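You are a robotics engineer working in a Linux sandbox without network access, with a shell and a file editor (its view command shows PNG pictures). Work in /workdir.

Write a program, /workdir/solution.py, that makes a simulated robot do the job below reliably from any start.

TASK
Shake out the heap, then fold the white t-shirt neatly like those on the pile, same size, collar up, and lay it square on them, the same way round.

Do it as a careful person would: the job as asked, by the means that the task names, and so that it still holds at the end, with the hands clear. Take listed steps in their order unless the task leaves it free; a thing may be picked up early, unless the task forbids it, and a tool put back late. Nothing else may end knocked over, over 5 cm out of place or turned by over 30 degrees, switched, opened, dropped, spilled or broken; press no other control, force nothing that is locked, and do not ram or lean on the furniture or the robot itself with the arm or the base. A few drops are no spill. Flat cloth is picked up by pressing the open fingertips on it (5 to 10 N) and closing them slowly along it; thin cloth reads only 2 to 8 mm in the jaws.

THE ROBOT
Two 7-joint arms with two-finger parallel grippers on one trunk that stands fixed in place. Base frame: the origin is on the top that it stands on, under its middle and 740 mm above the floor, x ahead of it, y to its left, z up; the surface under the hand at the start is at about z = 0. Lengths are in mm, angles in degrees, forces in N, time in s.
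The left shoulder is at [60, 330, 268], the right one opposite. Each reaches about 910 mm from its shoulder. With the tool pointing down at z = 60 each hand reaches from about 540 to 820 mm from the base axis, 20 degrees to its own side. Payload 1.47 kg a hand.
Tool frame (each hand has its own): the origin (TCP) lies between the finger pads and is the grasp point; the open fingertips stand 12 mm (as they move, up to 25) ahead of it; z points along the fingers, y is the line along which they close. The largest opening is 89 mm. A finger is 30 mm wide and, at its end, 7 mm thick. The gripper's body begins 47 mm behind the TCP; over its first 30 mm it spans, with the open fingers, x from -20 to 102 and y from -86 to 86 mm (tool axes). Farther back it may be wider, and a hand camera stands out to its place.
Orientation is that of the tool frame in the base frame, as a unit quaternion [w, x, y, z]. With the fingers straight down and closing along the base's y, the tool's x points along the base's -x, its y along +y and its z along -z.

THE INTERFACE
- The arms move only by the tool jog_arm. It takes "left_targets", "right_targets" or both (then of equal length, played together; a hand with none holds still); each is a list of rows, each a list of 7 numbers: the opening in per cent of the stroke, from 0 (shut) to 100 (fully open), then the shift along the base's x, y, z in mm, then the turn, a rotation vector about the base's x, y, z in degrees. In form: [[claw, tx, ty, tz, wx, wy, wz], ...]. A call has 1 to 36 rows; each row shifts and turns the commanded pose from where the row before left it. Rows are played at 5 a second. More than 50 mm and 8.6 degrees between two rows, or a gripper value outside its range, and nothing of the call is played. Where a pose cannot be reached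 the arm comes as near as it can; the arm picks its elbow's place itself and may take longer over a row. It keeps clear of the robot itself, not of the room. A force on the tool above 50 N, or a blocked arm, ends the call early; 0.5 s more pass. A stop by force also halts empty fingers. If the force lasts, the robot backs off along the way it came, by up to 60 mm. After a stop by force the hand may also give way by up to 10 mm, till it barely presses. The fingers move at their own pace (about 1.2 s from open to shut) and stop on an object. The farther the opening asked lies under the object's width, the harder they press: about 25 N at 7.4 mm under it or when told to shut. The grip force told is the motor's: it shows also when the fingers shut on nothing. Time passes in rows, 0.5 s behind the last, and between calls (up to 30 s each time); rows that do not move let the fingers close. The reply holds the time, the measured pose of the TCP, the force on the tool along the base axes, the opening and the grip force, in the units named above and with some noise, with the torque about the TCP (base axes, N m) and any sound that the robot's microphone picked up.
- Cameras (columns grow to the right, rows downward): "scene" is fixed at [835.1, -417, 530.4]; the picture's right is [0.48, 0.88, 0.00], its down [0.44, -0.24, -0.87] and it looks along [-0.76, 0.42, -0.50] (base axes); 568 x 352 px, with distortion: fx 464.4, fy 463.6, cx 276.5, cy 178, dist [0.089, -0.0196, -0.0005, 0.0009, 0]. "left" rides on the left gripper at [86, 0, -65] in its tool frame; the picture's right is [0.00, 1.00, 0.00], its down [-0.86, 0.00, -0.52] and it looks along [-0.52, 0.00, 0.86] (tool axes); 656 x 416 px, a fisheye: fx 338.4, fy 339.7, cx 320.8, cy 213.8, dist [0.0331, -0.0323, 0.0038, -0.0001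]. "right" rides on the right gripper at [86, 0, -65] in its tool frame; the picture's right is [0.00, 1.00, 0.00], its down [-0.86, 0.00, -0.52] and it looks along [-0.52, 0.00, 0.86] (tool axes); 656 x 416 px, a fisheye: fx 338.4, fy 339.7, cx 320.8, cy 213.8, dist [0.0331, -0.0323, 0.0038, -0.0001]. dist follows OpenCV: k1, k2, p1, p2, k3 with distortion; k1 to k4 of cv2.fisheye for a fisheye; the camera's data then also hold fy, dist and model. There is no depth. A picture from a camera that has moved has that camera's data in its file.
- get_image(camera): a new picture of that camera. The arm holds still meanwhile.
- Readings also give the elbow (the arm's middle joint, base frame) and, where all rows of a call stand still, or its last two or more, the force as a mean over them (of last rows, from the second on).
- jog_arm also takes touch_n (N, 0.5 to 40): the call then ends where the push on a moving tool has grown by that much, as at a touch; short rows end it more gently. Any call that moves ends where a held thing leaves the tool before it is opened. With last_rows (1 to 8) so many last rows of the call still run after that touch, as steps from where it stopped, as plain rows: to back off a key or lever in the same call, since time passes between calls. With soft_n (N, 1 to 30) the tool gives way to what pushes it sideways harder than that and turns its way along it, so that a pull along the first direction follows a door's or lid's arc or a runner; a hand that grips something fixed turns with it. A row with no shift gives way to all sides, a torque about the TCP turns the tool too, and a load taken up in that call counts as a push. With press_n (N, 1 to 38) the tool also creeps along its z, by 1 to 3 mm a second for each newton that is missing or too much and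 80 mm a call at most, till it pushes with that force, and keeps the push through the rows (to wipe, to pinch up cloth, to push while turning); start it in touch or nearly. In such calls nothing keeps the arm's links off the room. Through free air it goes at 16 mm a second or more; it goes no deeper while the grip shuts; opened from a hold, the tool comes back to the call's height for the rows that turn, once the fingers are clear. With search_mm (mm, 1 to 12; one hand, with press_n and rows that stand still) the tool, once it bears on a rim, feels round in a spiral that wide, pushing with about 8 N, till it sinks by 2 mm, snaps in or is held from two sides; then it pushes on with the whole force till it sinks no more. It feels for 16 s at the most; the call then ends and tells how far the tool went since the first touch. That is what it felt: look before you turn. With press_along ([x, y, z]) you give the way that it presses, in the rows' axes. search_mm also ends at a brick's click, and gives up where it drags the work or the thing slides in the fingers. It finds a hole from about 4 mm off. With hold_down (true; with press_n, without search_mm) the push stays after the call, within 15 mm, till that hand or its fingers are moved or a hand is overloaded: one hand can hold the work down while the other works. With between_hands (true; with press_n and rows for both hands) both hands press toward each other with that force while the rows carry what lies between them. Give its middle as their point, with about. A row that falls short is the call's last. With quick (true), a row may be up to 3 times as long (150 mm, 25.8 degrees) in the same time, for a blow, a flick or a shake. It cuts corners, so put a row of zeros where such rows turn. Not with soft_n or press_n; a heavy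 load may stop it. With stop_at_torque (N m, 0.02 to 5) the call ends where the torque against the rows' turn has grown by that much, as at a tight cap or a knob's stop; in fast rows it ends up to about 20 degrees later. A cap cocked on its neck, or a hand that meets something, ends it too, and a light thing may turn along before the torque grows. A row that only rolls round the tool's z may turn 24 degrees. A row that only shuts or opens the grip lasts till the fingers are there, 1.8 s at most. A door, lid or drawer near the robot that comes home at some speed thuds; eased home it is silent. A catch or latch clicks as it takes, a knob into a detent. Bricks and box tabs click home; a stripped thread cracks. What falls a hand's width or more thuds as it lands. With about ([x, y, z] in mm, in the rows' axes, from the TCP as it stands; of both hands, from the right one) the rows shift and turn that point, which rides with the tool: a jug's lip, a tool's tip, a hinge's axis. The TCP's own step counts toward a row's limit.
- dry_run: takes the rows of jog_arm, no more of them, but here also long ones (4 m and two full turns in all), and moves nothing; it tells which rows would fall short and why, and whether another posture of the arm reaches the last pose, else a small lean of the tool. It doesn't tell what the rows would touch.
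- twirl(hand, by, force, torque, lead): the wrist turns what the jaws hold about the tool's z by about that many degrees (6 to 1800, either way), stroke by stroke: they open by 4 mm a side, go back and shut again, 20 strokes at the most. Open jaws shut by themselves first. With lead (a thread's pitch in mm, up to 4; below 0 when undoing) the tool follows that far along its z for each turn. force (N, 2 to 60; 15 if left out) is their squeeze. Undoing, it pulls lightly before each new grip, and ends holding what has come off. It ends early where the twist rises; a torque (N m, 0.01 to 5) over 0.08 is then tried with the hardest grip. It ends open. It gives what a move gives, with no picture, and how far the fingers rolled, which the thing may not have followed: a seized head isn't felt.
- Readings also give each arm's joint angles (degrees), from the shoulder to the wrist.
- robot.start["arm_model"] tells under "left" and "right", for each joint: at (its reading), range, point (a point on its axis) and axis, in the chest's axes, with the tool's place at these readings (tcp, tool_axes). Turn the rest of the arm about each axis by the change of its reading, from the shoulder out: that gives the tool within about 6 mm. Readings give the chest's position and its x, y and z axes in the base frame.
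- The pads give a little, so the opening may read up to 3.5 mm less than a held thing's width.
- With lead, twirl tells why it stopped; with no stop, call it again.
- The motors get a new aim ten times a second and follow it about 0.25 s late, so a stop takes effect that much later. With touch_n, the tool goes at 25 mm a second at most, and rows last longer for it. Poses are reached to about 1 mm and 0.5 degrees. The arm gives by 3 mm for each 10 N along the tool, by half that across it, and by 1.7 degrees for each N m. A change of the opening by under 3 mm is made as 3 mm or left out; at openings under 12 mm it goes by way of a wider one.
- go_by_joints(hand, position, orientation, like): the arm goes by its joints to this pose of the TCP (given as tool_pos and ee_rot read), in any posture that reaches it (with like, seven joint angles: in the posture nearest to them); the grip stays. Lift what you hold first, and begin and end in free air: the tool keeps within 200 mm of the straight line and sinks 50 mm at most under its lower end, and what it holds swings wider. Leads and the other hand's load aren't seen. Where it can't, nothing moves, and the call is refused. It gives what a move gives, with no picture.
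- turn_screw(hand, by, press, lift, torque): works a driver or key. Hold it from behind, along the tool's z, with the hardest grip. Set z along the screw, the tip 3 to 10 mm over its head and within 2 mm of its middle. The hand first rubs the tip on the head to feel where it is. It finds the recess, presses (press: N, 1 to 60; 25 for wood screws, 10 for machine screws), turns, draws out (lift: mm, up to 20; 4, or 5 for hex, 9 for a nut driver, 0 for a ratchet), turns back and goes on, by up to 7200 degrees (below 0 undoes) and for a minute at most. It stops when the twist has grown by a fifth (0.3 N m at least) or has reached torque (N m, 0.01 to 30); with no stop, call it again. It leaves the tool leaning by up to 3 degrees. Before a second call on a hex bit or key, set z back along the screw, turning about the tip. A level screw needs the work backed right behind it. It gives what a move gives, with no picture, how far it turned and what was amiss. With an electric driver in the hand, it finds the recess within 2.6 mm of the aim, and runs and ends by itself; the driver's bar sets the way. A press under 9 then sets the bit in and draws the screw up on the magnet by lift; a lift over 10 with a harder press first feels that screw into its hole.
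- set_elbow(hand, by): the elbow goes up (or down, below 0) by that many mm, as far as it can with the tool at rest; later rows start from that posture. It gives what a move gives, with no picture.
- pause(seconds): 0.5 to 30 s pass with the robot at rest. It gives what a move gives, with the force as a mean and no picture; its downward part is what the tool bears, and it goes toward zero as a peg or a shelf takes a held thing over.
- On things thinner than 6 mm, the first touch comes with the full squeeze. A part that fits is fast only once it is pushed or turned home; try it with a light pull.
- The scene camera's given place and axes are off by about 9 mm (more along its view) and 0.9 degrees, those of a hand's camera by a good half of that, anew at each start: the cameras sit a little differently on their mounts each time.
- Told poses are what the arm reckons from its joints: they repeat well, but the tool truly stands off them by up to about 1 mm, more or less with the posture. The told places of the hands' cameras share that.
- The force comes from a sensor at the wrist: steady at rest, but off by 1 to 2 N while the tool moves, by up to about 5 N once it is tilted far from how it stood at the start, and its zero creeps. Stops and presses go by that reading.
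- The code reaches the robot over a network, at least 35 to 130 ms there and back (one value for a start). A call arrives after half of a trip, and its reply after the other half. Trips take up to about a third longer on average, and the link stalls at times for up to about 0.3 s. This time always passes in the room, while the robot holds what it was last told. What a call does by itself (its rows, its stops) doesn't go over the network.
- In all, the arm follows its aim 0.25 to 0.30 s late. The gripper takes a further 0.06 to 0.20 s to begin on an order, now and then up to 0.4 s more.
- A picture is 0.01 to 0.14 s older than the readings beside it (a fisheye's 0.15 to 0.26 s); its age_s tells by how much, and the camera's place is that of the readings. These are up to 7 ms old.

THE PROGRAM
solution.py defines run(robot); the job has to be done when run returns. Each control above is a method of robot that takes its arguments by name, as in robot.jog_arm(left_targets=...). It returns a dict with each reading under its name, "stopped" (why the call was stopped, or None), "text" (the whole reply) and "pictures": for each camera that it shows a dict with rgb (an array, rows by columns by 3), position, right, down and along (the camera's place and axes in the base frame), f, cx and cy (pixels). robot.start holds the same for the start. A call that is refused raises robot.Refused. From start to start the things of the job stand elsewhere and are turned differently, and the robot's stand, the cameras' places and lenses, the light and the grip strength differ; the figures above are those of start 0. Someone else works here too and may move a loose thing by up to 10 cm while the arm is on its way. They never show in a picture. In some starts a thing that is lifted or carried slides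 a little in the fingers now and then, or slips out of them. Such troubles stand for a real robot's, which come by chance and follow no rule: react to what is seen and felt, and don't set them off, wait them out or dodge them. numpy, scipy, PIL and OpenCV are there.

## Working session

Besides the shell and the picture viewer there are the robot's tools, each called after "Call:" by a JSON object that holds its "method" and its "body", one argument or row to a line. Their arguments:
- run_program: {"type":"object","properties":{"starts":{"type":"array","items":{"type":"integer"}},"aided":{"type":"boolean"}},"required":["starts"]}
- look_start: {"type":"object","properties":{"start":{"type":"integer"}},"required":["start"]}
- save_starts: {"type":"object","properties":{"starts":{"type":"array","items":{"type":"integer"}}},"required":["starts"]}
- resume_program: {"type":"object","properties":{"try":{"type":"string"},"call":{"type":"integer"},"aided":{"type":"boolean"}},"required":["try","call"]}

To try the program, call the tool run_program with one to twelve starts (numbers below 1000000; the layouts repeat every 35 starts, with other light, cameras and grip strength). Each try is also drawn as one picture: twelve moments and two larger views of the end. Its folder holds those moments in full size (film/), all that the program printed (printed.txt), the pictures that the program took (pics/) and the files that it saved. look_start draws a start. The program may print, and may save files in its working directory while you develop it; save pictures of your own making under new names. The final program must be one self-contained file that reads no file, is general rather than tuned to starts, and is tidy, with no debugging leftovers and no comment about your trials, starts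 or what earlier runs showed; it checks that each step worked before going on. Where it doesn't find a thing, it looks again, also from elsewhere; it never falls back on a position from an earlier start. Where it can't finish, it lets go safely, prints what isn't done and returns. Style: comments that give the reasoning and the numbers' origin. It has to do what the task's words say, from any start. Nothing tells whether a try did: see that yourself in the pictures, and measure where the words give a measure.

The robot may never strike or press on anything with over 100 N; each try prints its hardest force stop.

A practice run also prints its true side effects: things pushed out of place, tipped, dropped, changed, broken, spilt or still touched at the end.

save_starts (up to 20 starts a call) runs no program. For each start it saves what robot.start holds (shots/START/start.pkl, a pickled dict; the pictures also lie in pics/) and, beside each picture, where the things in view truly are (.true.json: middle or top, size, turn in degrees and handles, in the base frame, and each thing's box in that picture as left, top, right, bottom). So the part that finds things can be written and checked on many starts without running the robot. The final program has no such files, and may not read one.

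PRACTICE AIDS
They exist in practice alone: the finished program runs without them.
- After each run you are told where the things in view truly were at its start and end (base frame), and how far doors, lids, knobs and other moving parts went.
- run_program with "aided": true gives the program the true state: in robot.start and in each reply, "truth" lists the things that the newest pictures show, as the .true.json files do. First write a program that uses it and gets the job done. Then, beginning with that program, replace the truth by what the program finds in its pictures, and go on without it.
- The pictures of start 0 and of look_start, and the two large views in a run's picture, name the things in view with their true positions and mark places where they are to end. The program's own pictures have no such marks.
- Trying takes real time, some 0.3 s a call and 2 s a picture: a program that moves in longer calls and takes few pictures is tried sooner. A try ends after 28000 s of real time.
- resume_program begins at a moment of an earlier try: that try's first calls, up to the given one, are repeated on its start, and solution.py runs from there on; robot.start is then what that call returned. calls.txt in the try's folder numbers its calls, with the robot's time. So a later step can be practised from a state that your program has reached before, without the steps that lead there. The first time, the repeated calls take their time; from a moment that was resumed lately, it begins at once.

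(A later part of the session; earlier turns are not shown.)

```bash
cd /workdir; cat src/45_plans.py
```

```text
# ---------------------------------------------------------------- planning
FINGER = 25.0           # the shut fingertips stand this far under the TCP
PINCH_HEIGHT = 42.0     # of the TCP over flat cloth, before it feels down to it
HOVER = 130.0           # of the TCP while an empty hand passes over cloth
SAFE_GAP = 5.0          # the balls are fuller than the links, so a small gap between them will do
AMPLE_GAP = 25.0        # more room than this is not sought

# A place to pinch: the direction along which the jaws close, the height of what the cloth
# lies on, by how many degrees the closing direction may be off, and by how many the hand
# leans so that the finger on that side is the lower one.
Spot = namedtuple("Spot", "point closing ground skews dip", defaults=(0.0, (0, -25, 25), 0))
# `over` and `start` hold a pose for each hand: before it goes down to the cloth, and after.
Plan = namedtuple("Plan", "worth over start stops")


def rests(hand, room):
    """High poses out of the other arm's way, on several headings from the shoulder."""
    side = np.sign(SHOULDER[hand][1])
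    poses = np.array([[*(SHOULDER[hand][:2] + 320 * way(side * a)), 520, 180 + side * a, *(5 * way(side * a))]
                      for a in (0, -15, 20, 45, -35, 70)])
    return poses[room_for(hand, poses, room)[0] > SAFE_GAP]


def detours(hand, begin, goal, room):
    """Poses by way of which a hand may go: on the straight line, and above or inward of its ends."""
    poses = [*np.linspace(begin, goal, 4)[1:3]]
    for pose in (begin, goal):
        poses += [[*pose[:2], max(pose[2], 330), *pose[3:]],
                  [*(pose[:2] + [400, 0]) / 2, max(pose[2], 200), pose[3], 0, 0]]
    poses = eased(hand, poses, room)
    return poses[room_for(hand, poses, room)[0] > 0]


def route(chains, angles, begin, goal, room, refused):
    """Moves by the joints, [(hand, pose)], that take the hands in turn from their poses to their
    goals, if need be by way of detours and rests. An A* search; gives None without a way."""
    poses = {hand: [begin[hand], goal[hand], *rests(hand, room), *detours(hand, begin[hand], goal[hand], room)]
             for hand in HANDS}
    places = {hand: [angles[hand]] + [chains[hand].angles_for(pose) for pose in poses[hand][1:]] for hand in HANDS}
    there = {hand: np.abs(goal[hand] - begin[hand]).max() < 3 for hand in HANDS}

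    def seconds(hand, a, b):
        return 0 if a == b or there[hand] and (a, b) == (0, 1) else 1 + np.abs(places[hand][a] - places[hand][b]).max() / 50

    @cache
    def swept(hand, a, b):
        track, posture = chains[hand].sweep(places[hand][a], places[hand][b])
        gaps, balls = room_for(hand, track, room, posture)
        # go_by_joints would seek another way if this one strayed 200 mm or sank by 50.
        strays = norm(track[:, :3] - np.linspace(track[0, :3], track[-1, :3], len(track)))
        lowest = min(track[0, 2], track[-1, 2])
        return np.minimum.reduce([gaps, 190 - strays, track[:, 2] - max(lowest - 45, min(lowest, HOVER) - 20)]), balls

    queue, seen = [(0, 0, (0, 0), ())], set()
    while queue:
        _, cost, state, moves = heappop(queue)
        if not any(seconds(hand, k, 1) for hand, k in zip(HANDS, state)):
            return [(hand, poses[hand][k]) for hand, k in moves]
        if state not in seen:
            seen.add(state)
            for side, hand in enumerate(HANDS):
                standing = swept(OTHER[hand], state[1 - side], state[1 - side])[1][:1]
                for k in range(1, len(poses[hand])):
                    gaps, balls = swept(hand, state[side], k)
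                    gaps = np.minimum(gaps, between(balls, standing))
                    lack = min(AMPLE_GAP, gaps[0], gaps[-1] if k == 1 else np.inf) - gaps.min()
                    ends = np.append(poses[hand][state[side]], poses[hand][k])
                    if gaps.min() > min(0, gaps[0]) - 12 and all(norm(ends - other) > 10 for other in refused):
                        after = (k, state[1]) if side == 0 else (state[0], k)
                        spent = cost + seconds(hand, state[side], k) + (max(lack, 0) / 8) ** 2
                        left = sum(seconds(other, j, 1) for other, j in zip(HANDS, after))
                        heappush(queue, (spent + left, spent, after, (*moves, (hand, k))))
    return None


def ways_for(hand, spot, path, room, tilts, skews):
    """The ways in which a hand can pinch a spot and follow a path: costs and stops for each.

    A path's rows are poses, but with yaws and leans added to those of the pinch; a seventh
    number tells how much of the pinch's own lean is left. A hand may tilt about its line of
    closing, since both fingertips then still touch."""
    grips = np.reshape([[*spot.point, spot.ground + PINCH_HEIGHT, yaw,
                         *Frame([0, 0], spot.closing + skew).at(tilt, -spot.dip),
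                         0.4 * abs(tilt) + 0.3 * abs(skew) + 0.02 * abs(yaw - 180 - heading(hand, spot.point))]
                        for skew in skews for tilt in tilts
                        for yaw in yaws_for(hand, spot.point, spot.closing + skew)], (-1, 7))
    grips = grips[room_for(hand, grips[:, :6], room)[0] > SAFE_GAP]
    path = np.array([[*spot.point, spot.ground + HOVER, 0, 0, 0, 1], *path], float)
    stops = np.repeat(path[None, :, :6], len(grips), 0)
    stops[..., 3] += grips[:, None, 3]
    stops[..., 4:] += grips[:, None, 4:6] * path[:, 6:]
    stops = eased(hand, stops, room)
    costs = grips[:, 6] + 0.3 * np.maximum(norm(stops[..., 4:]).max(1) - 30, 0)
    stops = np.concatenate([stops[:, :1], grips[:, None, :6], stops[:, 1:]], 1)
    for pose in room.shunned:
        costs = costs + 20 * (norm(stops - pose).min(1) < 20)
    return costs, stops


def plan_for(tasks, room, tilts=(0, -14, 14, -28, 28)):
    """The best plan for {hand: (spot, path)}, or None. A hand without a task gets out of the way."""
    count = 2 + len(next(iter(tasks.values()))[1])
    rows = np.linspace(0, count - 1, 4 * count - 3)
    blend = np.maximum(0, 1 - np.abs(rows[:, None] - np.arange(count)))     # from stops to rows
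    best = None
    for plain in (True, False):         # upright hands first; most often they will do
        ways = []
        for hand in HANDS:
            if hand in tasks:
                spot, path = tasks[hand]
                costs, stops = ways_for(hand, spot, path, room, *(((0,), (0,)) if plain else (tilts, spot.skews)))
            else:
                stops = np.repeat(rests(hand, room)[:, None], count, 1)
                costs = 0.1 * np.arange(len(stops))
            gaps, balls = room_for(hand, blend @ stops, room)
            gaps = gaps.min(1) if hand in tasks else np.full(len(stops), AMPLE_GAP)
            clear = gaps > SAFE_GAP
            ways.append((costs[clear], stops[clear], gaps[clear], balls[clear].astype(np.float32)))
            if not clear.any():
                break
        else:
            costs, stops, gaps, balls = zip(*ways)
            gap = np.minimum(between(balls[0][:, None], balls[1][None]).min(-1), np.minimum.outer(*gaps))
            worth = np.where(gap > SAFE_GAP, np.minimum(gap, AMPLE_GAP) - np.add.outer(*costs), -np.inf)
            chosen = np.unravel_index(worth.argmax(), worth.shape)
            if worth[chosen] > (best.worth if best else -np.inf):
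                poses = {hand: options[k] for hand, options, k in zip(HANDS, stops, chosen)}
                best = Plan(worth[chosen], {hand: poses[hand][0] for hand in HANDS},
                            {hand: poses[hand][1] for hand in tasks},
                            [{hand: poses[hand][k] for hand in tasks} for k in range(2, count)])
        if best and best.worth > 10:
            break
    return best


def best_of(plans):
    return max((plan for plan in plans if plan), key=lambda plan: plan.worth, default=None)


def best_laying(frames, planner, count=6):
    """Weighs room for the cloth against room for the arms; gives (plan, frame) or None."""
    tried = ((spare, planner(frame), frame) for spare, frame in frames)
    found = list(islice((item for item in tried if item[1]), count))
    return max(found, key=lambda item: 0.5 * min(item[0], 25) + item[1].worth)[1:] if found else None


def layings(pinched, lying, hanging, room):
    """Where cloth may be laid, the roomiest first: [(room in mm, frame)].

    A frame's origin is where the hands end and its v the way they drag. In it are given the
    points to be pinched next, the cloth's outline, and where it hangs before it touches."""
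    origins = GRID[::8, ::8][room.workable[::8, ::8] > -10]
    found = []
    for angle in range(0, 360, 10):
        turned = Frame([0, 0], angle)
        spare = np.min([weight * sample(layer, origins[:, None] + turned.at(*np.transpose(points))).min(1)
                        for layer, points, weight in ((room.workable, pinched, 1), (room.free, lying, 1),
                                                      (room.airy, hanging, 2))], 0)
        chosen = []
        for k in np.argsort(-spare)[:150]:
            if spare[k] > -25 and len(chosen) < 6 and all(norm(origins[k] - origins[j]) > 30 for j in chosen):
                chosen.append(k)
        found += [(spare[k], Frame(origins[k], angle)) for k in chosen]
    return sorted(found, key=lambda item: -item[0])


def descent(hang, run_up=50.0):
    """(v, height) of the hands that lay hanging cloth down, ending at v = 0.

    Going forward as far as down lays the cloth without slack. The start is flatter, so that
    the lower end is already dragged as it touches and cannot tuck under."""
    top = hang + FINGER
    return [(-hang - run_up, top + 10 + run_up / 2), (-hang + 60, top - 45), (-0.45 * hang, 0.47 * hang + FINGER),
            (-45, 65), (0, FINGER + 6)]


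HEM_SPAN = 2 * HALF_BODY - 32       # between the hands, when they hold the hem's corners
LIFTED = 3      # so many stops of a laying bring the cloth to where it hangs ready


def lifting(begin, frame, hang, ground=0.0, onto=0.0, run_up=50.0):
    """(point, share of the turn, height) of the stops that lift cloth from a ground this high
    and lay it along a frame, onto something that high."""
    (first, top), *down = ((v, height + onto) for v, height in descent(hang, run_up))
    ready = frame.at(0, first)
    return [(begin, 0, ground + 150), ((begin + ready) / 2, 0.5, max(0.8 * top, min(top, 330))), (ready, 1, top),
            *((frame.at(0, v), 1, height) for v, height in down)]


def laying_plan(spots, span, hang, frame, room, sides=(1, -1), onto=0.0, run_up=50.0, lean=0.0):
    """Lifts the cloth by two spots, the left hand's first, and lays it with that hand on one
    of these sides of the frame. The hands turn with the line between them, so nothing twists.
    Where the cloth hangs ready, they lean ahead of their fingers by so many degrees."""
    left, right = (spot.point for spot in spots)
    stages = lifting((left + right) / 2, frame, hang, 0, onto, run_up)
    stages.insert(LIFTED, stages[LIFTED - 1])       # there it is stretched
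    apart = [min(norm(left - right), span)] * LIFTED + [span] * (len(stages) - LIFTED)
    leans = -lean * np.outer([0, 0.5, 1, 1, 1, 0.6, 0.3, 0], frame.along)
    plans = []
    for side in sides:
        # The arms cannot cross, so the line from the right hand to the left one stays within
        # 125 degrees of +y.
        before, after = (wrap(angle - 90) for angle in (angle_of(left - right), frame.angle + 90 * side))
        if max(abs(before), abs(after)) < 125:
            turn = after - before
            plans.append(plan_for({
                hand: (spot, [[*(middle + half * width * way(90 + before + share * turn)), height,
                               share * turn, *leaning, 1 - share]
                              for (middle, share, height), width, leaning in zip(stages, apart, leans)])
                for hand, spot, half in zip(HANDS, spots, (0.5, -0.5))}, room))
    return best_of(plans)


def dragging_plan(hand, spot, hang, frame, room):
    """Lifts the cloth by one spot and draws it out along the frame, the pinched tip ahead."""
    stages = lifting(spot.point, frame, hang, spot.ground)
    turn = wrap(frame.angle - spot.closing, 180)
    return plan_for({hand: (spot, [[*point, height, share * turn, 0, 0, 1 - share]
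                                   for point, share, height in stages])}, room)


def turning_plan(spots, landings, room, lean=20):
    """Two hands turn an edge over, in an arc about the line midway to where it lands."""
    paths = []
    for spot, landing in zip(spots, landings):
        move = landing - spot.point
        paths.append([[*(spot.point + share * move), FINGER + 8 + rise * norm(move) / 2, 0,
                       *(-tilt * lean * unit(move)), 1]
                      for share, rise, tilt in ((0.03, 0.2, 0), (0.2, 0.6, 0), (0.5, 0.8, 0.3),
                                                (0.8, 0.5, 0.7), (1, 0.06, 1))])
    return best_of(plan_for(dict(zip(hands, zip(spots, paths))), room) for hands in (HANDS, HANDS[::-1]))


def flap_plan(shirt, side, places, folds, room):
    """Folds one side in. `places` are the (|u|, v) to pinch, `folds` the |u| of the fold there."""
    return turning_plan([Spot(shirt.at(side * u, v), shirt.angle + 90) for u, v in places],
                        [shirt.at(side * (2 * fold - u), v) for (u, v), fold in zip(places, folds)], room)


def halving_plan(shirt, places, reach, room):
    """Folds the collar's half over. `places` are the (u, v) to pinch; they land at `reach` - v."""
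    return turning_plan([Spot(shirt.at(u, v), shirt.angle) for u, v in places],
                        [shirt.at(u, reach - v) for u, v in places], room)


def ease_of_folding(shirt, room):
    """The worth of the hardest of the steps that follow, for a shirt that lies in this frame."""
    def plans():
        yield halving_plan(shirt, [(-84, 448), (84, 448)], 468, room)
        for side in (1, -1):
            yield flap_plan(shirt, side, [(200, 360), (HALF_BODY - 8, 20)], (107, 116), room)

    worths = [plan.worth for plan in takewhile(bool, plans())]
    if len(worths) < 3:
        return -np.inf
    tow = stacking_plan(Frame(shirt.at(0, 108), shirt.angle + 180), (205, 244), room)
    # Where that tow is bad, a second one is needed, which is half as bad as no room for an arm.
    return min(worths) + 0.7 * (np.clip(tow.worth if tow else -np.inf, -5, 20) - 20)


def folding_places(room):
    """Where the shirt can be laid out by its hem and then be folded, the best first:
    [(worth, frame of that laying, the sides of it on which the left hand can be)]."""
    places = []
    pinched = [(side * u, -v) for side in (1, -1) for u, v in ((HALF_BODY - 8, 20), (200, 360))]
    for spare, frame in layings(pinched, SHIRT * [1, -1], curtain(SHIRT_LENGTH), room):
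        if sum(frame.angle == other.angle for _, other, _ in places) < 2 and len(places) < 24:
            corners = hem_at(frame)
            sides = [side for side in (1, -1)
                     if laying_plan(corners[::side], HEM_SPAN, SHIRT_LENGTH, frame, room, [side])]
            ease = ease_of_folding(Frame(frame.origin, frame.angle + 180), room) if sides else -np.inf
            if ease > -np.inf:
                places.append((ease + 0.4 * min(spare, 25), frame, sides))
    return sorted(places, key=lambda place: -place[0])


def hem_at(frame):
    """The spots at the hem's corners, once the hem is laid in this frame."""
    return [Spot(frame.at(side * HEM_SPAN / 2, 0), frame.angle) for side in (1, -1)]


def curtain(hang):
    """Where the shirt hangs between two hands before it is laid."""
    return [(u, descent(hang)[0][0]) for u in np.linspace(-170, 170, 5)]


def hand_orders(spots, room):
    """The orders (left, right) in which the two hands can take two spots."""
    return [pair for pair in (spots, spots[::-1])
            if plan_for({hand: (spot, []) for hand, spot in zip(HANDS, pair)}, room)]


def same_face_side(pair, body):
    """The side of a laying's frame on which the left hand keeps the same face up.

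    `body` is the direction in which the cloth now extends from the pair of spots."""
    return int(np.sign(wrap(body - angle_of(pair[0].point - pair[1].point))))


def hem_laying(spots, body, turn_over, places, room):
    """The best (plan, frame, whether it turns the shirt over) that lays the shirt out for folding.

    `turn_over` is true, false, or None if it may be either."""
    found = []
    pairs = hand_orders(spots, room)
    for worth, frame, sides in places:
        for pair, side in product(pairs, sides):
            turns = side != same_face_side(pair, body)
            plan = turn_over in (None, turns) and laying_plan(pair, HEM_SPAN, SHIRT_LENGTH, frame, room, [side])
            if plan:
                found.append((worth + 0.3 * plan.worth, (plan, frame, turns)))
        if len(found) > 2:
            break
    return max(found, key=lambda item: item[0])[1] if found else None


def hem_shifting(spots, body, turn_over, places, room):
    """Like hem_laying, but a laying of the lower part only, from which hem_laying can go on.

    As the arms cannot cross, turning the shirt over mostly needs the hands to swap corners."""
    hang = 280      # enough for the hem to be recognized again
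    pairs = hand_orders(spots, room)
    frames = layings([(-160, 0), (160, 0)], list(product((-170, 170), (-100, -220))), curtain(hang), room)
    for _, frame in sorted(frames, key=lambda item: abs(wrap(item[1].angle - 90, 180)) + 0.2 * abs(item[1].origin[1])
                           - min(item[0], 30)):
        for pair, side in product(pairs, (1, -1)):
            plan = laying_plan(pair, HEM_SPAN, hang, frame, room, [side])
            turns = side != same_face_side(pair, body)
            left_to_turn = None if turn_over is None else turn_over != turns
            if plan and hem_laying(hem_at(frame), frame.angle + 180, left_to_turn, places, room):
                return plan, frame, turns
    return None


BITE = 24.0         # of the folded end, a pinch takes in this much
TRAIL = 165.0       # from a pulling hand to the point of the folded shirt that does not slide sideways
FOLDED = (202.0, 243.0)     # about the size of the folded shirt, for plans made ahead
# How the shirt gets onto the pile: how far the nearer hand has to pull it after the two have
# laid it, by how many degrees that pull is off its diagonal, and the hands' lean.
Landing = namedtuple("Landing", "pull askew lean")


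def fold_spots(frame, size):
    """The corners of the fold, for a shirt of this size whose frame has v toward the collar."""
    return [Spot(frame.at(side * (size[0] / 2 - 18), 12 - size[1] / 2), frame.angle, 6) for side in (1, -1)]


def moving_plan(frame, size, turn_over, laid, room, onto=0.0, lean=0.0):
    """Lifts the folded shirt by both corners of its fold, so that it hangs flat, and lays it."""
    spots = fold_spots(frame, size)
    return best_of(laying_plan(pair, size[0] - 32, size[1] - BITE, laid, room,
                               [same_face_side(pair, frame.angle) * (-1 if turn_over else 1)], onto, 10, lean)
                   for pair in (spots, spots[::-1]))


def stacking_plan(frame, size, turn_over, landing, room):
    """Lays the folded shirt on the pile: (plan, stops of the pull), or None.

    Where the farther hand does not reach, the shirt is laid short, and the nearer hand pulls it
    on by its corner. It follows like a trailer, so a pull off the diagonal also turns it."""
    pile, hand, (pull, askew, lean) = room.pile.frame, room.pile.hand, landing
    goal = Frame(pile.at(0, BITE - size[1] / 2), pile.angle + 180)
    half = (size[0] / 2 - 16) * np.sign(goal.side[1] * SHOULDER[hand][1])
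    end = goal.at(half, 0)
    way_in = way(angle_of(end - pile.origin) + askew)
    angle = goal.angle + askew - 2 * np.degrees(np.arctan(np.tan(np.radians(askew / 2)) * np.exp(pull / TRAIL)))
    laid = Frame(Frame(end - pull * way_in, angle).at(-half, 0), angle)
    if norm(laid.at(-half, 0) - SHOULDER[OTHER[hand]][:2]) > 880:       # leaning by 45 degrees
        return None
    plan = moving_plan(frame, size, turn_over, laid, room, PILE_TOP + 10, lean)
    if not plan or not pull:
        return plan and (plan, [])
    last = plan.stops[-1][hand]
    poses = eased(hand, [[*(end - rest * way_in), last[2] + rise, last[3] + share * (goal.angle - angle), 0, 0]
                         for rest, rise, share in ((pull - 5, 15, 0), (10, 15, 1), (0, 0, 1))], room)
    gap = room_for(hand, poses, room)[0].min()
    return (plan._replace(worth=min(plan.worth, gap) - 3 - 0.06 * pull - 0.1 * abs(askew)),
            [{hand: pose} for pose in poses]) if gap > SAFE_GAP else None


def stations(room):
    """Where the folded shirt may be put down on its way, about as the pile lies; the best first.
    They are frames of the laying."""
    width, hang = FOLDED[0] / 2, FOLDED[1] - BITE
    frames = layings([(-width, 0), (width, 0)], list(product((-width, width), (BITE, -hang))), [(0, -hang - 10)], room)
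    return [frame for _, frame in sorted(frames, key=lambda item: 0.3 * abs(wrap(item[1].angle - room.pile.frame.angle + 180))
                                         + 0.05 * abs(item[1].origin[1]) - min(item[0], 50))]


def lying_in(laid, size):
    """The frame of a folded shirt that was laid in this frame."""
    return Frame(laid.at(0, BITE - size[1] / 2), laid.angle + 180)


def landings(room):
    """The best ways onto the pile, as they come out for a shirt that lies conveniently."""
    frame = lying_in(stations(room)[0], FOLDED)
    options = sorted(map(Landing._make, product((0, 20, 40, 60, 80, 100, 130, 160, 200), (0, -15, 15, -30, 30), (0, 20, 35))),
                     key=lambda landing: landing.pull + 1.5 * abs(landing.askew))
    plans = ((stacking_plan(frame, FOLDED, False, landing, room), landing)
             for landing in options if landing.pull > 2 * abs(landing.askew) - 1)
    found = [(plan[0].worth, landing) for plan, landing in islice((item for item in plans if item[0]), 7)]
    return [landing for _, landing in sorted(found, reverse=True)]
```

```bash
cd /workdir; cat src/50_arms.py src/80_run.py
```

```text
# ---------------------------------------------------------------- moving
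VIEW = {"left": np.array([340.0, 190, 630, 180, 28, 0]), "right": np.array([340.0, -190, 630, 180, 28, 0])}
STILL = [0.0] * 6
FREE_AIR = 55.0     # a TCP this high has its fingertips over spread cloth


class Arms:
    """Plays planned poses as rows and keeps the newest readings."""

    def __init__(self, robot):
        self.robot, self.reading, self.room = robot, dict(robot.start), None
        self.claw = {hand: 100.0 for hand in HANDS}
        self.chains = {hand: Chain(hand, robot.start["arm_model"][hand]) for hand in HANDS}

    def call(self, control, **arguments):
        reply = getattr(self.robot, control)(**arguments)
        self.reading.update(reply)
        return reply

    def pose(self, hand):
        return pose_of(hand, np.array(self.reading[hand + "_tool_pos"], float),
                       Rotation.from_quat(np.roll(self.reading[hand + "_ee_rot"], -1)))

    def poses(self):
        return {hand: self.pose(hand) for hand in HANDS}

    def angles(self, hand):
        return np.array(self.reading[hand + "_joint angles"], float)

    def force(self, hand):
        return np.array(self.reading[hand + "_contact_force"], float)

    def holds(self, hand, least=1.0):
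        """Pinched cloth reads 2 to 8 mm, a bunch of it a little more."""
        return self.claw[hand] == 0 and least < self.reading[hand + "_width"] < 20

    def picture(self, hand):
        return self.call("get_image", camera=hand)["pictures"][hand]

    def jog(self, steps, **options):
        """Plays {hand: rows without the claw}."""
        for first in range(0, len(next(iter(steps.values()))), 36):
            targets = {hand + "_targets": [[float(k) for k in (self.claw[hand], *row)]
                                           for row in rows[first:first + 36]]
                       for hand, rows in steps.items()}
            reply = self.call("jog_arm", **targets, **options)
            if reply["stopped"] or "out of reach" in reply["text"]:
                raise Trouble(f"a move ended early ({reply['stopped'] or 'out of reach'})")

    def set_claws(self, hands, claw, **options):
        self.claw.update({hand: claw for hand in hands})
        self.jog({hand: [STILL] for hand in hands}, **options)

    def move(self, stops, step=46.0):
        """Goes through the stops by rows, halting to reset the elbows before they stray into anything.

        That takes free air, so the way back up from a low end is looked at as well."""
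        moving, start, least = list(stops[-1]), self.poses(), 0
        rows = len(tracks_through(start, stops, step)[moving[0]]) - 1
        back_up = {hand: eased(hand, [*pose[:2], max(pose[2], HOVER), *pose[3:]], self.room) for hand, pose in stops[-1].items()}
        tracks = tracks_through(start, [*stops, back_up], step)
        while rows:
            wanted = np.minimum(clearance(tracks, self.room), 15) - 10
            if least:
                self.reset_elbows(tracks, wanted)
            gaps = clearance(tracks, self.room, self.postures(tracks))
            tight = np.flatnonzero(gaps < wanted)
            halts = [k for k in range(least, rows) if all(tracks[hand][k, 2] > FREE_AIR for hand in moving)]
            count = max((k for k in halts if k < tight[0]), default=halts[0]) if halts and len(tight) else rows
            rows, least = rows - count, 2
            if gaps[:count + 1].min() < min(gaps[0], 0) - 20:
                raise Trouble("an arm would touch something")
            steps = {}
            for hand in moving:
                track, tracks[hand] = tracks[hand][:count + 1], tracks[hand][count:]
                steps[hand] = [[*(tcp_at(b) - tcp_at(a)), *(rotation(b) * rotation(a).inv()).as_rotvec(degrees=True)]
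                               for a, b in zip(track, track[1:])]
            self.jog(steps)

    def postures(self, tracks):
        return {hand: self.chains[hand].follow(self.angles(hand), tracks[hand]) for hand in HANDS}

    def reset_elbows(self, tracks, wanted):
        """Swings the elbows to where the coming rows, most of all the next ones, get the wanted gaps."""
        def lack(postures):
            return np.maximum(wanted - clearance(tracks, self.room, postures), 0) @ 0.85 ** np.arange(len(wanted))

        for hand in HANDS:
            chain, pose, postures = self.chains[hand], self.pose(hand), self.postures(tracks)
            lacks = {third: lack({**postures, hand: chain.follow(chain.angles_for(pose, third), tracks[hand])})
                     for third in (0, -12, 12, -24, 24)}
            third = min(lacks, key=lacks.get)
            if lacks[third] < 0.7 * lack(postures) and pose[2] > FREE_AIR:
                with suppress(self.robot.Refused):
                    self.go_by_joints(hand, pose, third)

    def go_by_joints(self, hand, pose, third=0.0):
        reply = self.call("go_by_joints", hand=hand, position=tcp_at(pose).tolist(),
                          orientation=np.roll(rotation(pose).as_quat(), 1).tolist(),
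                          like=self.chains[hand].angles_for(pose, third).tolist())
        if reply["stopped"]:
            raise Trouble(f"a move ended early ({reply['stopped']})")

    def travel(self, goal):
        """Takes the hands through free air to {hand: pose}, where their elbows are on top."""
        refused = []
        for attempt in range(6):
            moves = route(self.chains, {hand: self.angles(hand) for hand in HANDS}, self.poses(), goal,
                          self.room, refused)
            try:
                for hand, pose in moves or []:
                    self.go_by_joints(hand, pose)
                if moves is not None:
                    return
            except self.robot.Refused:
                refused.append(np.append(self.pose(hand), pose))
            if moves is None or attempt % 2:
                self.back_off()
        raise Trouble("no clear way for the arms")

    def back_off(self):
        """Shifts each hand a little, level or upward, to where its arm has the most room."""
        shifts = np.array([[*(80 * way(a)), rise, 0, 0, 0] for a in range(0, 360, 30) for rise in (0, 60)])
        for hand in HANDS:
            poses = self.poses()
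            ends = poses[hand] + shifts
            gaps = [clearance({**{other: pose[None] for other, pose in poses.items()},
                               hand: np.linspace(poses[hand], end, 4)}, self.room) for end in ends]
            best = np.argmax([gap[1:].min() + gap[-1] for gap in gaps])
            if gaps[best][0] < min(gaps[best][-1], 60):
                with suppress(Trouble):
                    self.move([{hand: ends[best]}])

    def rise(self, hands):
        """Takes those of the hands that are low straight up, clear of the cloth."""
        low = {hand: pose for hand, pose in self.poses().items() if hand in hands and pose[2] < HOVER + 20}
        if low:
            self.move([{hand: eased(hand, [*pose[:2], max(pose[2] + 60, HOVER), *pose[3:]], self.room)
                        for hand, pose in low.items()}])

    def take_view_posture(self):
        """The arms start with the last joint at its end; this puts it in mid range."""
        for order in (HANDS, HANDS[::-1]):
            with suppress(self.robot.Refused):
                for hand in order:
                    self.go_by_joints(hand, VIEW[hand])
                return
        raise GiveUp("the arms cannot be raised for a look at the table")


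def run(robot):
    job = Job(robot)
    try:
        job.survey()
        for attempts_left in range(9, -1, -1):
            try:
                faults = job.attempt()
                print("Not done well: " + ", ".join(faults) if faults else "The shirt lies folded on the pile.")
                return
            except (Trouble, robot.Refused, ValueError) as trouble:      # ValueError: a fit to an outline failed
                if not attempts_left or job.arms.reading["time"] > PATIENCE + 300:
                    raise GiveUp(trouble) from None
                print(f"Starting over: {trouble}")
                say('TROUBLE', __import__('traceback').format_exc()[-500:])
                job.set_down()
    except (GiveUp, Trouble, robot.Refused) as reason:
        say('STOP', __import__('traceback').format_exc()[-500:])
        if job.room and job.room.pile:
            with suppress(Trouble, robot.Refused):
                job.set_down()
        print(f"Not done: the shirt is not folded on the pile ({reason}).")
```

```bash
cd /workdir; cat src/70_job.py
```

```text
# ---------------------------------------------------------------- the job
PATIENCE = 1000.0       # s; until then, a result that is not neat is done over


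class Job:
    def __init__(self, robot):
        self.arms = Arms(robot)
        self.room = self.eye = self.places = None
        self.mount = {hand: np.zeros(6) for hand in HANDS}

    # ------------------------------------------------------------ looking
    def shot(self, hand):
        return Shot(self.arms.picture(hand), self.arms.poses(), hand, self.mount[hand])

    def pile_in(self, shot):
        return find_pile(Map(shot, PILE_TOP, self.room.table), self.room.table)

    def views(self, *places):
        """Shots from those of the places (arguments of `view`) that the arm can get to."""
        for place in places:
            with suppress(Trouble):
                yield self.view(*place)

    def survey(self):
        """Finds the table, what stands on it and round it, and the true place of one hand's camera."""
        self.arms.take_view_posture()
        shots = {hand: self.shot(hand) for hand in HANDS}
        self.room = self.arms.room = Room(list(shots.values()))
        pile = self.pile_in(shots["left"]) or self.pile_in(shots["right"])
        for self.eye in HANDS:
            y = SHOULDER[self.eye][1]
            pile = pile or next(filter(None, map(self.pile_in, self.views([[330, y]], [[400, y / 2], 520]))), None)
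        if not pile:
            raise GiveUp("the pile is not to be seen")
        self.room.set_pile(pile)
        # The hand nearer to the pile will take the shirt there, and its camera does the looking.
        self.eye = pile.hand
        if not self.calibrate(shots[self.eye]):
            self.calibrate(self.look_at_pile())
        # Leaning back, the camera sees the table's rear edge.
        back = list(islice(self.views([[330, 0], 500, -8], [[360, SHOULDER[self.eye][1] / 3], 500, -8]), 1))
        shot = self.view([300, 0])
        self.room = self.arms.room = Room([shot, *back, shots[self.eye].remounted(self.mount[self.eye])])
        self.room.set_pile(self.pile_in(shot) or pile)

    def hold_eye(self, pose):
        """Takes the eye's hand to a pose and the other arm as far from it as it goes; tells if it can."""
        pose = eased(self.eye, pose, self.room)
        options = [{self.eye: pose, OTHER[self.eye]: rest} for rest in rests(OTHER[self.eye], self.room)]
        gaps = [clearance({hand: np.array([poses[hand]] * 2) for hand in HANDS}, self.room).min() for poses in options]
        for poses, gap in zip(options, gaps):
            if gap > max(SAFE_GAP, min(max(gaps), AMPLE_GAP) - 5):
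                self.arms.travel(poses)
                if self.arms.claw[self.eye] < 100:      # wide open, the fingers hide least
                    self.arms.set_claws([self.eye], 100)
                return True
        return False

    def view(self, point, height=630, lean=25):
        """A shot from over this point; leaning by 31 degrees, the camera would look straight down."""
        if not self.hold_eye([*point, height, 180, lean, 0]):
            raise Trouble("the arms cannot get into place for a look")
        return self.shot(self.eye)

    def calibrate(self, first):
        """Fits the eye's mount to the pile's print, seen in this shot and more; tells if it could."""
        hand, side = self.eye, -np.sign(SHOULDER[self.eye][1])
        ink = (self.pile_in(first) or self.room.pile).ink
        out = heading(hand, ink)
        sightings = [(first, print_dots(first, ink))]
        # Views near and far, with the hand turned both ways and the print in different parts
        # of the picture: (turn, height, shift toward the middle, shift outward, lean).
        for turn, height, inward, outward, lean in ((90, 400, 240, 0, 25), (90, 150, 120, 0, 0),
                                                    (-45, 150, 0, 0, 0), (-90, 380, 0, 80, 0)):
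            point = ink + inward * way(out + 90 * side) + outward * way(out)
            if self.hold_eye([*point, height, heading(hand, point) + 180 + side * turn, *(lean * way(out))]):
                shot = self.shot(hand)
                sightings.append((shot, print_dots(shot, ink)))
        count = max(len(dots) for _, dots in sightings)
        sightings = [(shot, dots) for shot, dots in sightings if len(dots) == count]
        mount = camera_mount(sightings) if count > 1 and len(sightings) > 2 else None
        say('calib', len(sightings), count, FITS and np.round(FITS[-1].x[:7], 1).tolist(), FITS and float(np.abs(FITS[-1].fun).max()))
        if mount is not None:
            self.mount[hand] = mount
        return mount is not None

    def note_pile(self, shot, least=0.0):
        """Updates the pile's place, if the shot shows it bare and at least this far from the known one."""
        known, pile = self.room.pile, self.pile_in(shot)
        if pile and abs(pile.light - known.light) < 0.12 and abs(pile.width / known.width - 1) < 0.05 \
                and abs(pile.length / known.length - 1) < 0.05:
            moved = norm(pile.corners() - known.corners()).max()
            if moved >= least:
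                self.room.set_pile(pile)
            if moved > 20:
                self.places = None

    def look(self, height=6):
        """The shirt as it lies now; if it is not all in view, from other places too."""
        cloth = None
        points = [[300, 0], [330, -200], [330, 200]]
        for point in points:
            shot = self.view(point)
            self.note_pile(shot, 12)
            with suppress(Trouble):
                cloth = Cloth(Map(shot, height, self.room.table), self.room)
                if cloth.whole or point is not points[0]:
                    return cloth
                points[1] = np.clip(cloth.middle - [40, 0], [240, -230], [400, 230])
        if cloth:
            return cloth
        raise GiveUp("the white shirt is not to be seen")

    def look_at_pile(self):
        return self.view(self.room.pile.frame.origin - [30, 0], 480)

    # ------------------------------------------------------------ handling
    def pinch(self, plan, opening=50, least=1.0):
        """Sets the plan's hands on the cloth and gathers at least this much (mm) between their fingers."""
        hands = list(plan.start)
        say('  pinch', float(plan.worth), *[(h[0], np.round(p).astype(int).tolist()) for h, p in plan.start.items()])
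        try:
            self.arms.travel(plan.over)
            self.arms.set_claws(hands, opening)
            self.arms.move([plan.start])
            press = dict(press_n=7, press_along=[0, 0, -1])
            self.arms.jog({hand: [STILL] * 7 for hand in hands}, **press)
            self.arms.set_claws(hands, 0, **press)
            if not all(self.arms.holds(hand, least) for hand in hands):
                self.arms.set_claws(hands, 35)
                self.arms.rise(hands)
                raise Missed("a pinch took no cloth")
        except Trouble:
            self.room.shunned += plan.start.values()
            raise
        return hands

    def check_hold(self, hands):
        if not all(map(self.arms.holds, hands)):
            raise Trouble("the shirt slipped out of a hand")

    def carry(self, stops, step=46.0):
        try:
            self.arms.move(stops, step)
        except Trouble:
            if all(map(self.arms.holds, stops[-1])):        # not a slip, so the way is at fault
                self.room.shunned += stops[-1].values()
            raise
        self.check_hold(stops[-1])

    def let_go(self, hands, away, way_out=((12, 10), (20, 95))):
        """Opens a little and leaves in the direction `away`, off the cloth's edge, by (run, rise)."""
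        self.arms.set_claws(hands, 35)
        poses = self.arms.poses()
        self.arms.move([{hand: eased(hand, poses[hand] + [*(run * way(away)), rise, 0, 0, 0], self.room)
                         for hand in hands} for run, rise in way_out])

    def set_down(self):
        """After a mishap: whatever is still held goes down on the table, and the hands open."""
        holding = [hand for hand in HANDS if self.arms.holds(hand) and self.arms.pose(hand)[2] > HOVER + 20][:1]
        self.arms.set_claws([hand for hand in HANDS if hand not in holding], 50)
        for hand in holding:
            point = GRID.reshape(-1, 2)[self.room.workable.argmax()]
            pose = eased(hand, [*point, HOVER, heading(hand, point) + 180, 0, 0], self.room)
            with suppress(Trouble):
                self.arms.travel({hand: pose, OTHER[hand]: rests(OTHER[hand], self.room)[0]})
            self.arms.set_claws([hand], 50)
        with suppress(Trouble):
            self.arms.rise(HANDS)

    def insist(self, faults):
        """Starts over for any fault, as long as there is time for that."""
        if faults and self.arms.reading["time"] < PATIENCE:
            raise Trouble(", ".join(faults))

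    def shake(self, hands, direction):
        """Quick strokes to and fro, which make folds and sleeves fall out."""
        poses = self.arms.poses()
        stroke = max((np.array([*(length * way(direction)), 0, 0, 0, 0]) for length in (70, -70)),
                     key=lambda shift: min(SAFE_GAP, clearance(
                         tracks_through(poses, [{hand: poses[hand] + shift for hand in hands}]), self.room).min()))
        self.arms.jog({hand: [stroke, STILL, -stroke, STILL] * 2 for hand in hands}, quick=True)
        self.check_hold(hands)

    def stretch(self, hands, longest):
        """Parts the hands until the cloth between them is taut (it gives about 0.1 N a mm)."""
        line = self.arms.pose(hands[0])[:2] - self.arms.pose(hands[1])[:2]
        span, line = norm(line), unit(line)
        while span < longest - 6:
            pull = (self.arms.force(hands[1]) - self.arms.force(hands[0]))[:2] @ line / 2
            if pull > 1.8:
                return span - 6
            step = min(16 if pull < 0.8 else 8, (longest - span) / 2)
            poses = self.arms.poses()
            self.carry([{hand: eased(hand, poses[hand] + [*(side * step * line), 0, 0, 0, 0], self.room)
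                         for hand, side in zip(hands, (1, -1))}])
            span += 2 * step
        return span

    def lay(self, plan, frame):
        """Lifts the shirt, stretches it if two hands hold it, shakes it and lays it down."""
        say('lay to', frame.origin, frame.angle)
        hands = self.pinch(plan)
        self.carry(plan.stops[:LIFTED])
        down = plan.stops[LIFTED:]
        if len(hands) == 2:
            line = down[-1]["left"][:2] - down[-1]["right"][:2]
            inward = np.array([*((norm(line) - self.stretch(hands, norm(line))) / 2 * unit(line)), 0, 0, 0, 0])
            say('  span', float(norm(line) - 2 * norm(inward)))
            down = [{"left": stop["left"] - inward, "right": stop["right"] + inward} for stop in down]
        self.shake(hands, frame.angle)
        self.carry(down)
        self.let_go(hands, frame.angle)
        return frame

    def turn_over(self, plan, opening):
        if not plan:
            raise Trouble("the arms cannot make a fold where the shirt lies")
        hands = self.pinch(plan, opening)
        self.carry(plan.stops, 35)
        self.let_go(hands, angle_of(plan.stops[-1]["left"][:2] - plan.start["left"][:2]))

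    # ------------------------------------------------------------ shaking out
    def draw_out(self, cloth, tips):
        """Lifts the shirt by one tip, shakes it and draws it out; what hung lowest then trails."""
        hang = 550      # from a hem corner to the far sleeve
        frames = layings([(0, 0), (0, 60 - hang), (0, 10 - hang)], list(product((-90, 90), (-120, -250, -400))),
                         [(-60, -hang - 50), (60, -hang - 50)], self.room)
        for tip in tips:
            spot = cloth.spot(tip)
            hands = [hand for hand in HANDS if plan_for({hand: (spot, [])}, self.room)]
            found = best_laying(frames[:80], lambda frame: best_of(
                dragging_plan(hand, spot, hang, frame, self.room) for hand in hands))
            if found:
                return self.lay(*found)
        raise GiveUp("no part of the shirt can be reached")

    def spread(self, cloth, tips):
        """Lays the shirt from two of its tips, stretched; gives the frame, or None if it cannot."""
        hang = 370      # under the line between two corners
        spots = [cloth.spot(tip) for tip in tips]
        pairs = hand_orders(spots, self.room)
        for span in (540, 480):     # the diagonal; failing room for that, from sleeve to sleeve
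            frames = layings([(span / 2 - 15, 0), (15 - span / 2, 0), (150, 20 - hang), (-150, 20 - hang)],
                             list(product((-160, 0, 160), (-100, -250, -hang))), curtain(hang), self.room)
            found = best_laying(frames, lambda frame: best_of(
                laying_plan(pair, span, hang, frame, self.room) for pair in pairs), 12)
            if found:
                return self.lay(*found)
        return None

    def can_fold(self, shirt):
        """Whether the shirt lies nearly as well for what follows as in the best place."""
        self.places = self.places or folding_places(self.room)
        if not self.places:
            raise GiveUp("there is no room to fold the shirt")
        ease = ease_of_folding(shirt, self.room)
        say('  ease', float(ease), 'best', float(self.places[0][0]))
        return ease > self.places[0][0] - 45

    def lay_by_hem(self, cloth, shirt, face_up):
        """Lays the shirt out by its hem, face down if its face is known. Gives the frame, or
        None if it cannot, and whether the face is up afterwards."""
        self.places = self.places or folding_places(self.room)
        task = (cloth.hem_spots(shirt), shirt.angle, face_up, self.places, self.room)
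        found = hem_laying(*task)
        say('hem', shirt.origin, shirt.angle, 'face_up', face_up, 'ink', len(cloth.ink), 'direct', bool(found), len(self.places))
        found = found or hem_shifting(*task)
        if not found:
            return None, None
        plan, frame, turns = found
        say('  turns', turns)
        self.lay(plan, frame)
        return frame, None if face_up is None else face_up != turns

    def shake_out(self):
        """Gets the shirt to lie flat and face down where it can be folded.

        What hangs lowest from one tip is a corner, and what hangs lowest from that is the
        corner opposite. Held by those two, a third corner hangs lowest; with the farther of
        the two it makes the pair of sleeves or of hem corners. Laid from the sleeves, the hem
        shows, and laid from the hem, the shirt lies flat."""
        laid, face_up, done, misses = None, None, [], 0
        while len(done) < 16 and misses < 6:
            cloth = self.look()
            shirt, likeness = find_hem(cloth)
            say('state', float(likeness), done)
            if likeness > 0.86 and cloth.lies_flat(shirt):
                face_up = len(cloth.ink) > 40
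                if not face_up and self.can_fold(shirt):
                    return shirt
            try:
                step, frame = "hem", None
                if likeness > 0.86 and done[-4:] != ["hem"] * 4:
                    frame, face_up = self.lay_by_hem(cloth, shirt, face_up)
                if not frame:
                    face_up = None
                    step, frame = self.unfold(cloth, laid, done, misses)
                laid, misses = frame, 0
                done.append(step)
            except Missed:
                misses += 1
        raise Trouble("the shirt does not come to lie flat")

    def unfold(self, cloth, laid, done, misses):
        """Spreads the shirt or draws it out, as the last laying allows; gives which, and the frame."""
        tips = []
        if laid:
            tips.append(cloth.farthest(laid.angle + 180))
            ends = [cloth.farthest(laid.angle + turn) for turn in ((0,) if done[-1] == "draw" else (70, -70))]
            other = max(ends, key=lambda end: norm(end - tips[0]))
            say('  tips', float(norm(tips[0] - other)))
            corners = done[-1] != "draw" or norm(tips[0] - other) > 480 or done[-3:] == ["draw"] * 3
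            if corners and "draw" in done[-6:] and done[-3:] != ["spread"] * 3 and misses < 2:
                frame = self.spread(cloth, [tips[0], other])
                if frame:
                    return "spread", frame
        tips += cloth.tips()
        skipped = misses // 2 % len(tips)
        return "draw", self.draw_out(cloth, tips[skipped:] + tips[:skipped])

    # ------------------------------------------------------------ folding
    def persist(self, step, shirt, height):
        """Looks and does a step, again if a pinch takes nothing; someone may have moved the shirt."""
        for _ in range(3):
            with suppress(Missed):
                return step(self.look(height), shirt)
        raise Trouble("the fingers get no hold of the shirt")

    def half_width(self):
        """Of the shirt with its sides folded in; the last fold and the tow widen it a little."""
        return (self.room.pile.width - 2) / 2

    def fold_side(self, cloth, shirt, side, line):
        """Folds in a side with its sleeve, about the line |u| = `line`."""
        u, v = shirt.of(cloth.edge)
        sleeve = np.clip(v[np.argmax(np.where(v > 260, side * u + 0.1 * v, -np.inf))] - 12, 335, 385)
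        corner = cloth.ends(shirt, side * (cloth.side(shirt, side, [40]) - 25))[0][0] + 20
        places = list(zip(cloth.side(shirt, side, [sleeve, corner]) - [10, 6], [sleeve, corner]))
        say('flap', side, np.array(places), line)
        # Closing the fingers draws the whole shirt toward them, by 7 mm at the sleeve and 16 at the hem.
        self.turn_over(flap_plan(shirt, side, places, line + np.array([7, 16]), self.room), 50)
        return shirt

    def fold_first_side(self, cloth, shirt):
        hem = cloth.along_sides(shirt, (1, -1), 250)[0]
        return self.fold_side(cloth, Frame(hem.origin, angle_of(cloth.neck(hem) - hem.origin)), 1, self.half_width())

    def fold_second_side(self, cloth, shirt):
        """Parallel to the first; where that is off, width and collar share the error."""
        edge, strays = cloth.along_sides(shirt, (1,), 430)
        shirt = Frame(edge.at(-self.half_width(), 0), edge.angle)
        neck = shirt.of(cloth.neck(shirt))[0]
        say('one flap: stray', float(np.ptp(strays)), 'neck', float(neck), 'other side', cloth.side(shirt, -1, [40, 240]))
        if np.ptp(strays) > 25 or abs(neck) > 25 or not abs(cloth.side(shirt, -1, [40])[0] - HALF_BODY) < 35:
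            raise Trouble("the first side is not folded in straight")
        return self.fold_side(cloth, shirt, -1, self.half_width() - neck / 2)

    def fold_collar(self, cloth, shirt):
        """Turns the collar's half over onto the hem's, which brings the front to the top."""
        pile = self.room.pile
        shirt, edges = cloth.along_sides(shirt, (1, -1), 430)
        widths, (neck, length) = edges[0] - edges[1], shirt.of(cloth.neck(shirt))
        say('strip', widths[::3], 'neck', float(neck), 'len', float(length))
        if widths.max() > pile.width + 45 or abs(length - SHIRT_LENGTH) > 35:
            raise Trouble("the second side is not folded in")
        if widths.max() > pile.width + 26 or np.median(widths) < pile.width - 22 or abs(neck) > 20:
            self.insist(["the sides are not folded in evenly"])
        across = edges[:, -1] + [-17, 17]
        places = list(zip(across, cloth.ends(shirt, across)[1] - 12))
        # The bend takes up 8 mm of the upper half, the tow shortens it by 12, and 6 are to spare.
        self.turn_over(halving_plan(shirt, places, 2 * (length - pile.length - 26), self.room), 60)
        return Frame(shirt.at(0, 108), shirt.angle + 180)

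    # ------------------------------------------------------------ stacking
    def tow(self, plan, frame):
        """Tows the folded shirt to a frame. A pinch that reads under 4.5 mm has only the upper
        half, and the shirt would unfold."""
        hand, = self.pinch(plan, 70, 4.5)
        self.carry(plan.stops, 45)
        # On its way out the inner finger strokes the pinch's pleat flat.
        self.let_go([hand], angle_of(plan.stops[-1][hand][:2] - frame.origin), ((8, 4), (45, 6), (50, 90)))

    def stack(self, cloth, frame):
        """Tows the shirt onto the pile; first to a better place, if it lies too askew for that."""
        for may_stage in (True, True, False):
            folded = Folded(cloth, frame.angle)
            self.insist(folded.faults(self.room.pile, 8))
            self.note_pile(self.look_at_pile())
            task = folded.frame, (folded.width, folded.length), self.room
            plan = stacking_plan(*task)
            staging = may_stage and (not plan or plan.worth < 0) and staging_plan(*task)
            say('stack', plan and float(plan.worth), 'staging', staging and (float(staging[0].worth), staging[1].origin.round().tolist(), staging[1].angle))
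            if not staging or plan and plan.worth > staging[0].worth - 10:
                break
            self.tow(*staging)
            cloth, frame = self.look(16), staging[1]
        if not plan:
            raise Trouble("the arm cannot take the shirt to the pile")
        self.tow(plan, self.room.pile.frame)

    def square_up(self):
        """Looks at the shirt on the pile and pulls it into place; gives what is still amiss."""
        pile = self.room.pile
        for pulls_left in (3, 2, 1, 0):
            shot = self.look_at_pile()
            under, cloth = (Cloth(Map(shot, PILE_TOP + rise, self.room.table), self.room, True) for rise in (0, 14))
            say('pile was', pile.frame.origin, pile.frame.angle)
            pile.frame = pile_under(under.view, under.mask, pile)
            say('pile now', pile.frame.origin, pile.frame.angle)
            self.room.set_pile(pile)
            folded = Folded(cloth, pile.frame.angle)
            faults, off = folded.faults(pile), folded.off_edges(pile)
            plan = pulls_left and (faults or off > 15) and nudging_plan(folded, self.room)
            if not plan:
                break
            with suppress(Missed):
                self.tow(plan, pile.frame)
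        return faults + ["it does not lie square on the pile"] * int(off > 22)

    def attempt(self):
        """The whole job, from any state of the shirt; gives what is still amiss."""
        shirt = self.shake_out()
        # Each step checks the one before; the outline lies higher with each fold.
        for step, height in ((self.fold_first_side, 6), (self.fold_second_side, 8), (self.fold_collar, 10),
                             (self.stack, 16)):
            shirt = self.persist(step, shirt, height)
        faults = self.square_up()
        self.insist(faults)
        return faults
```

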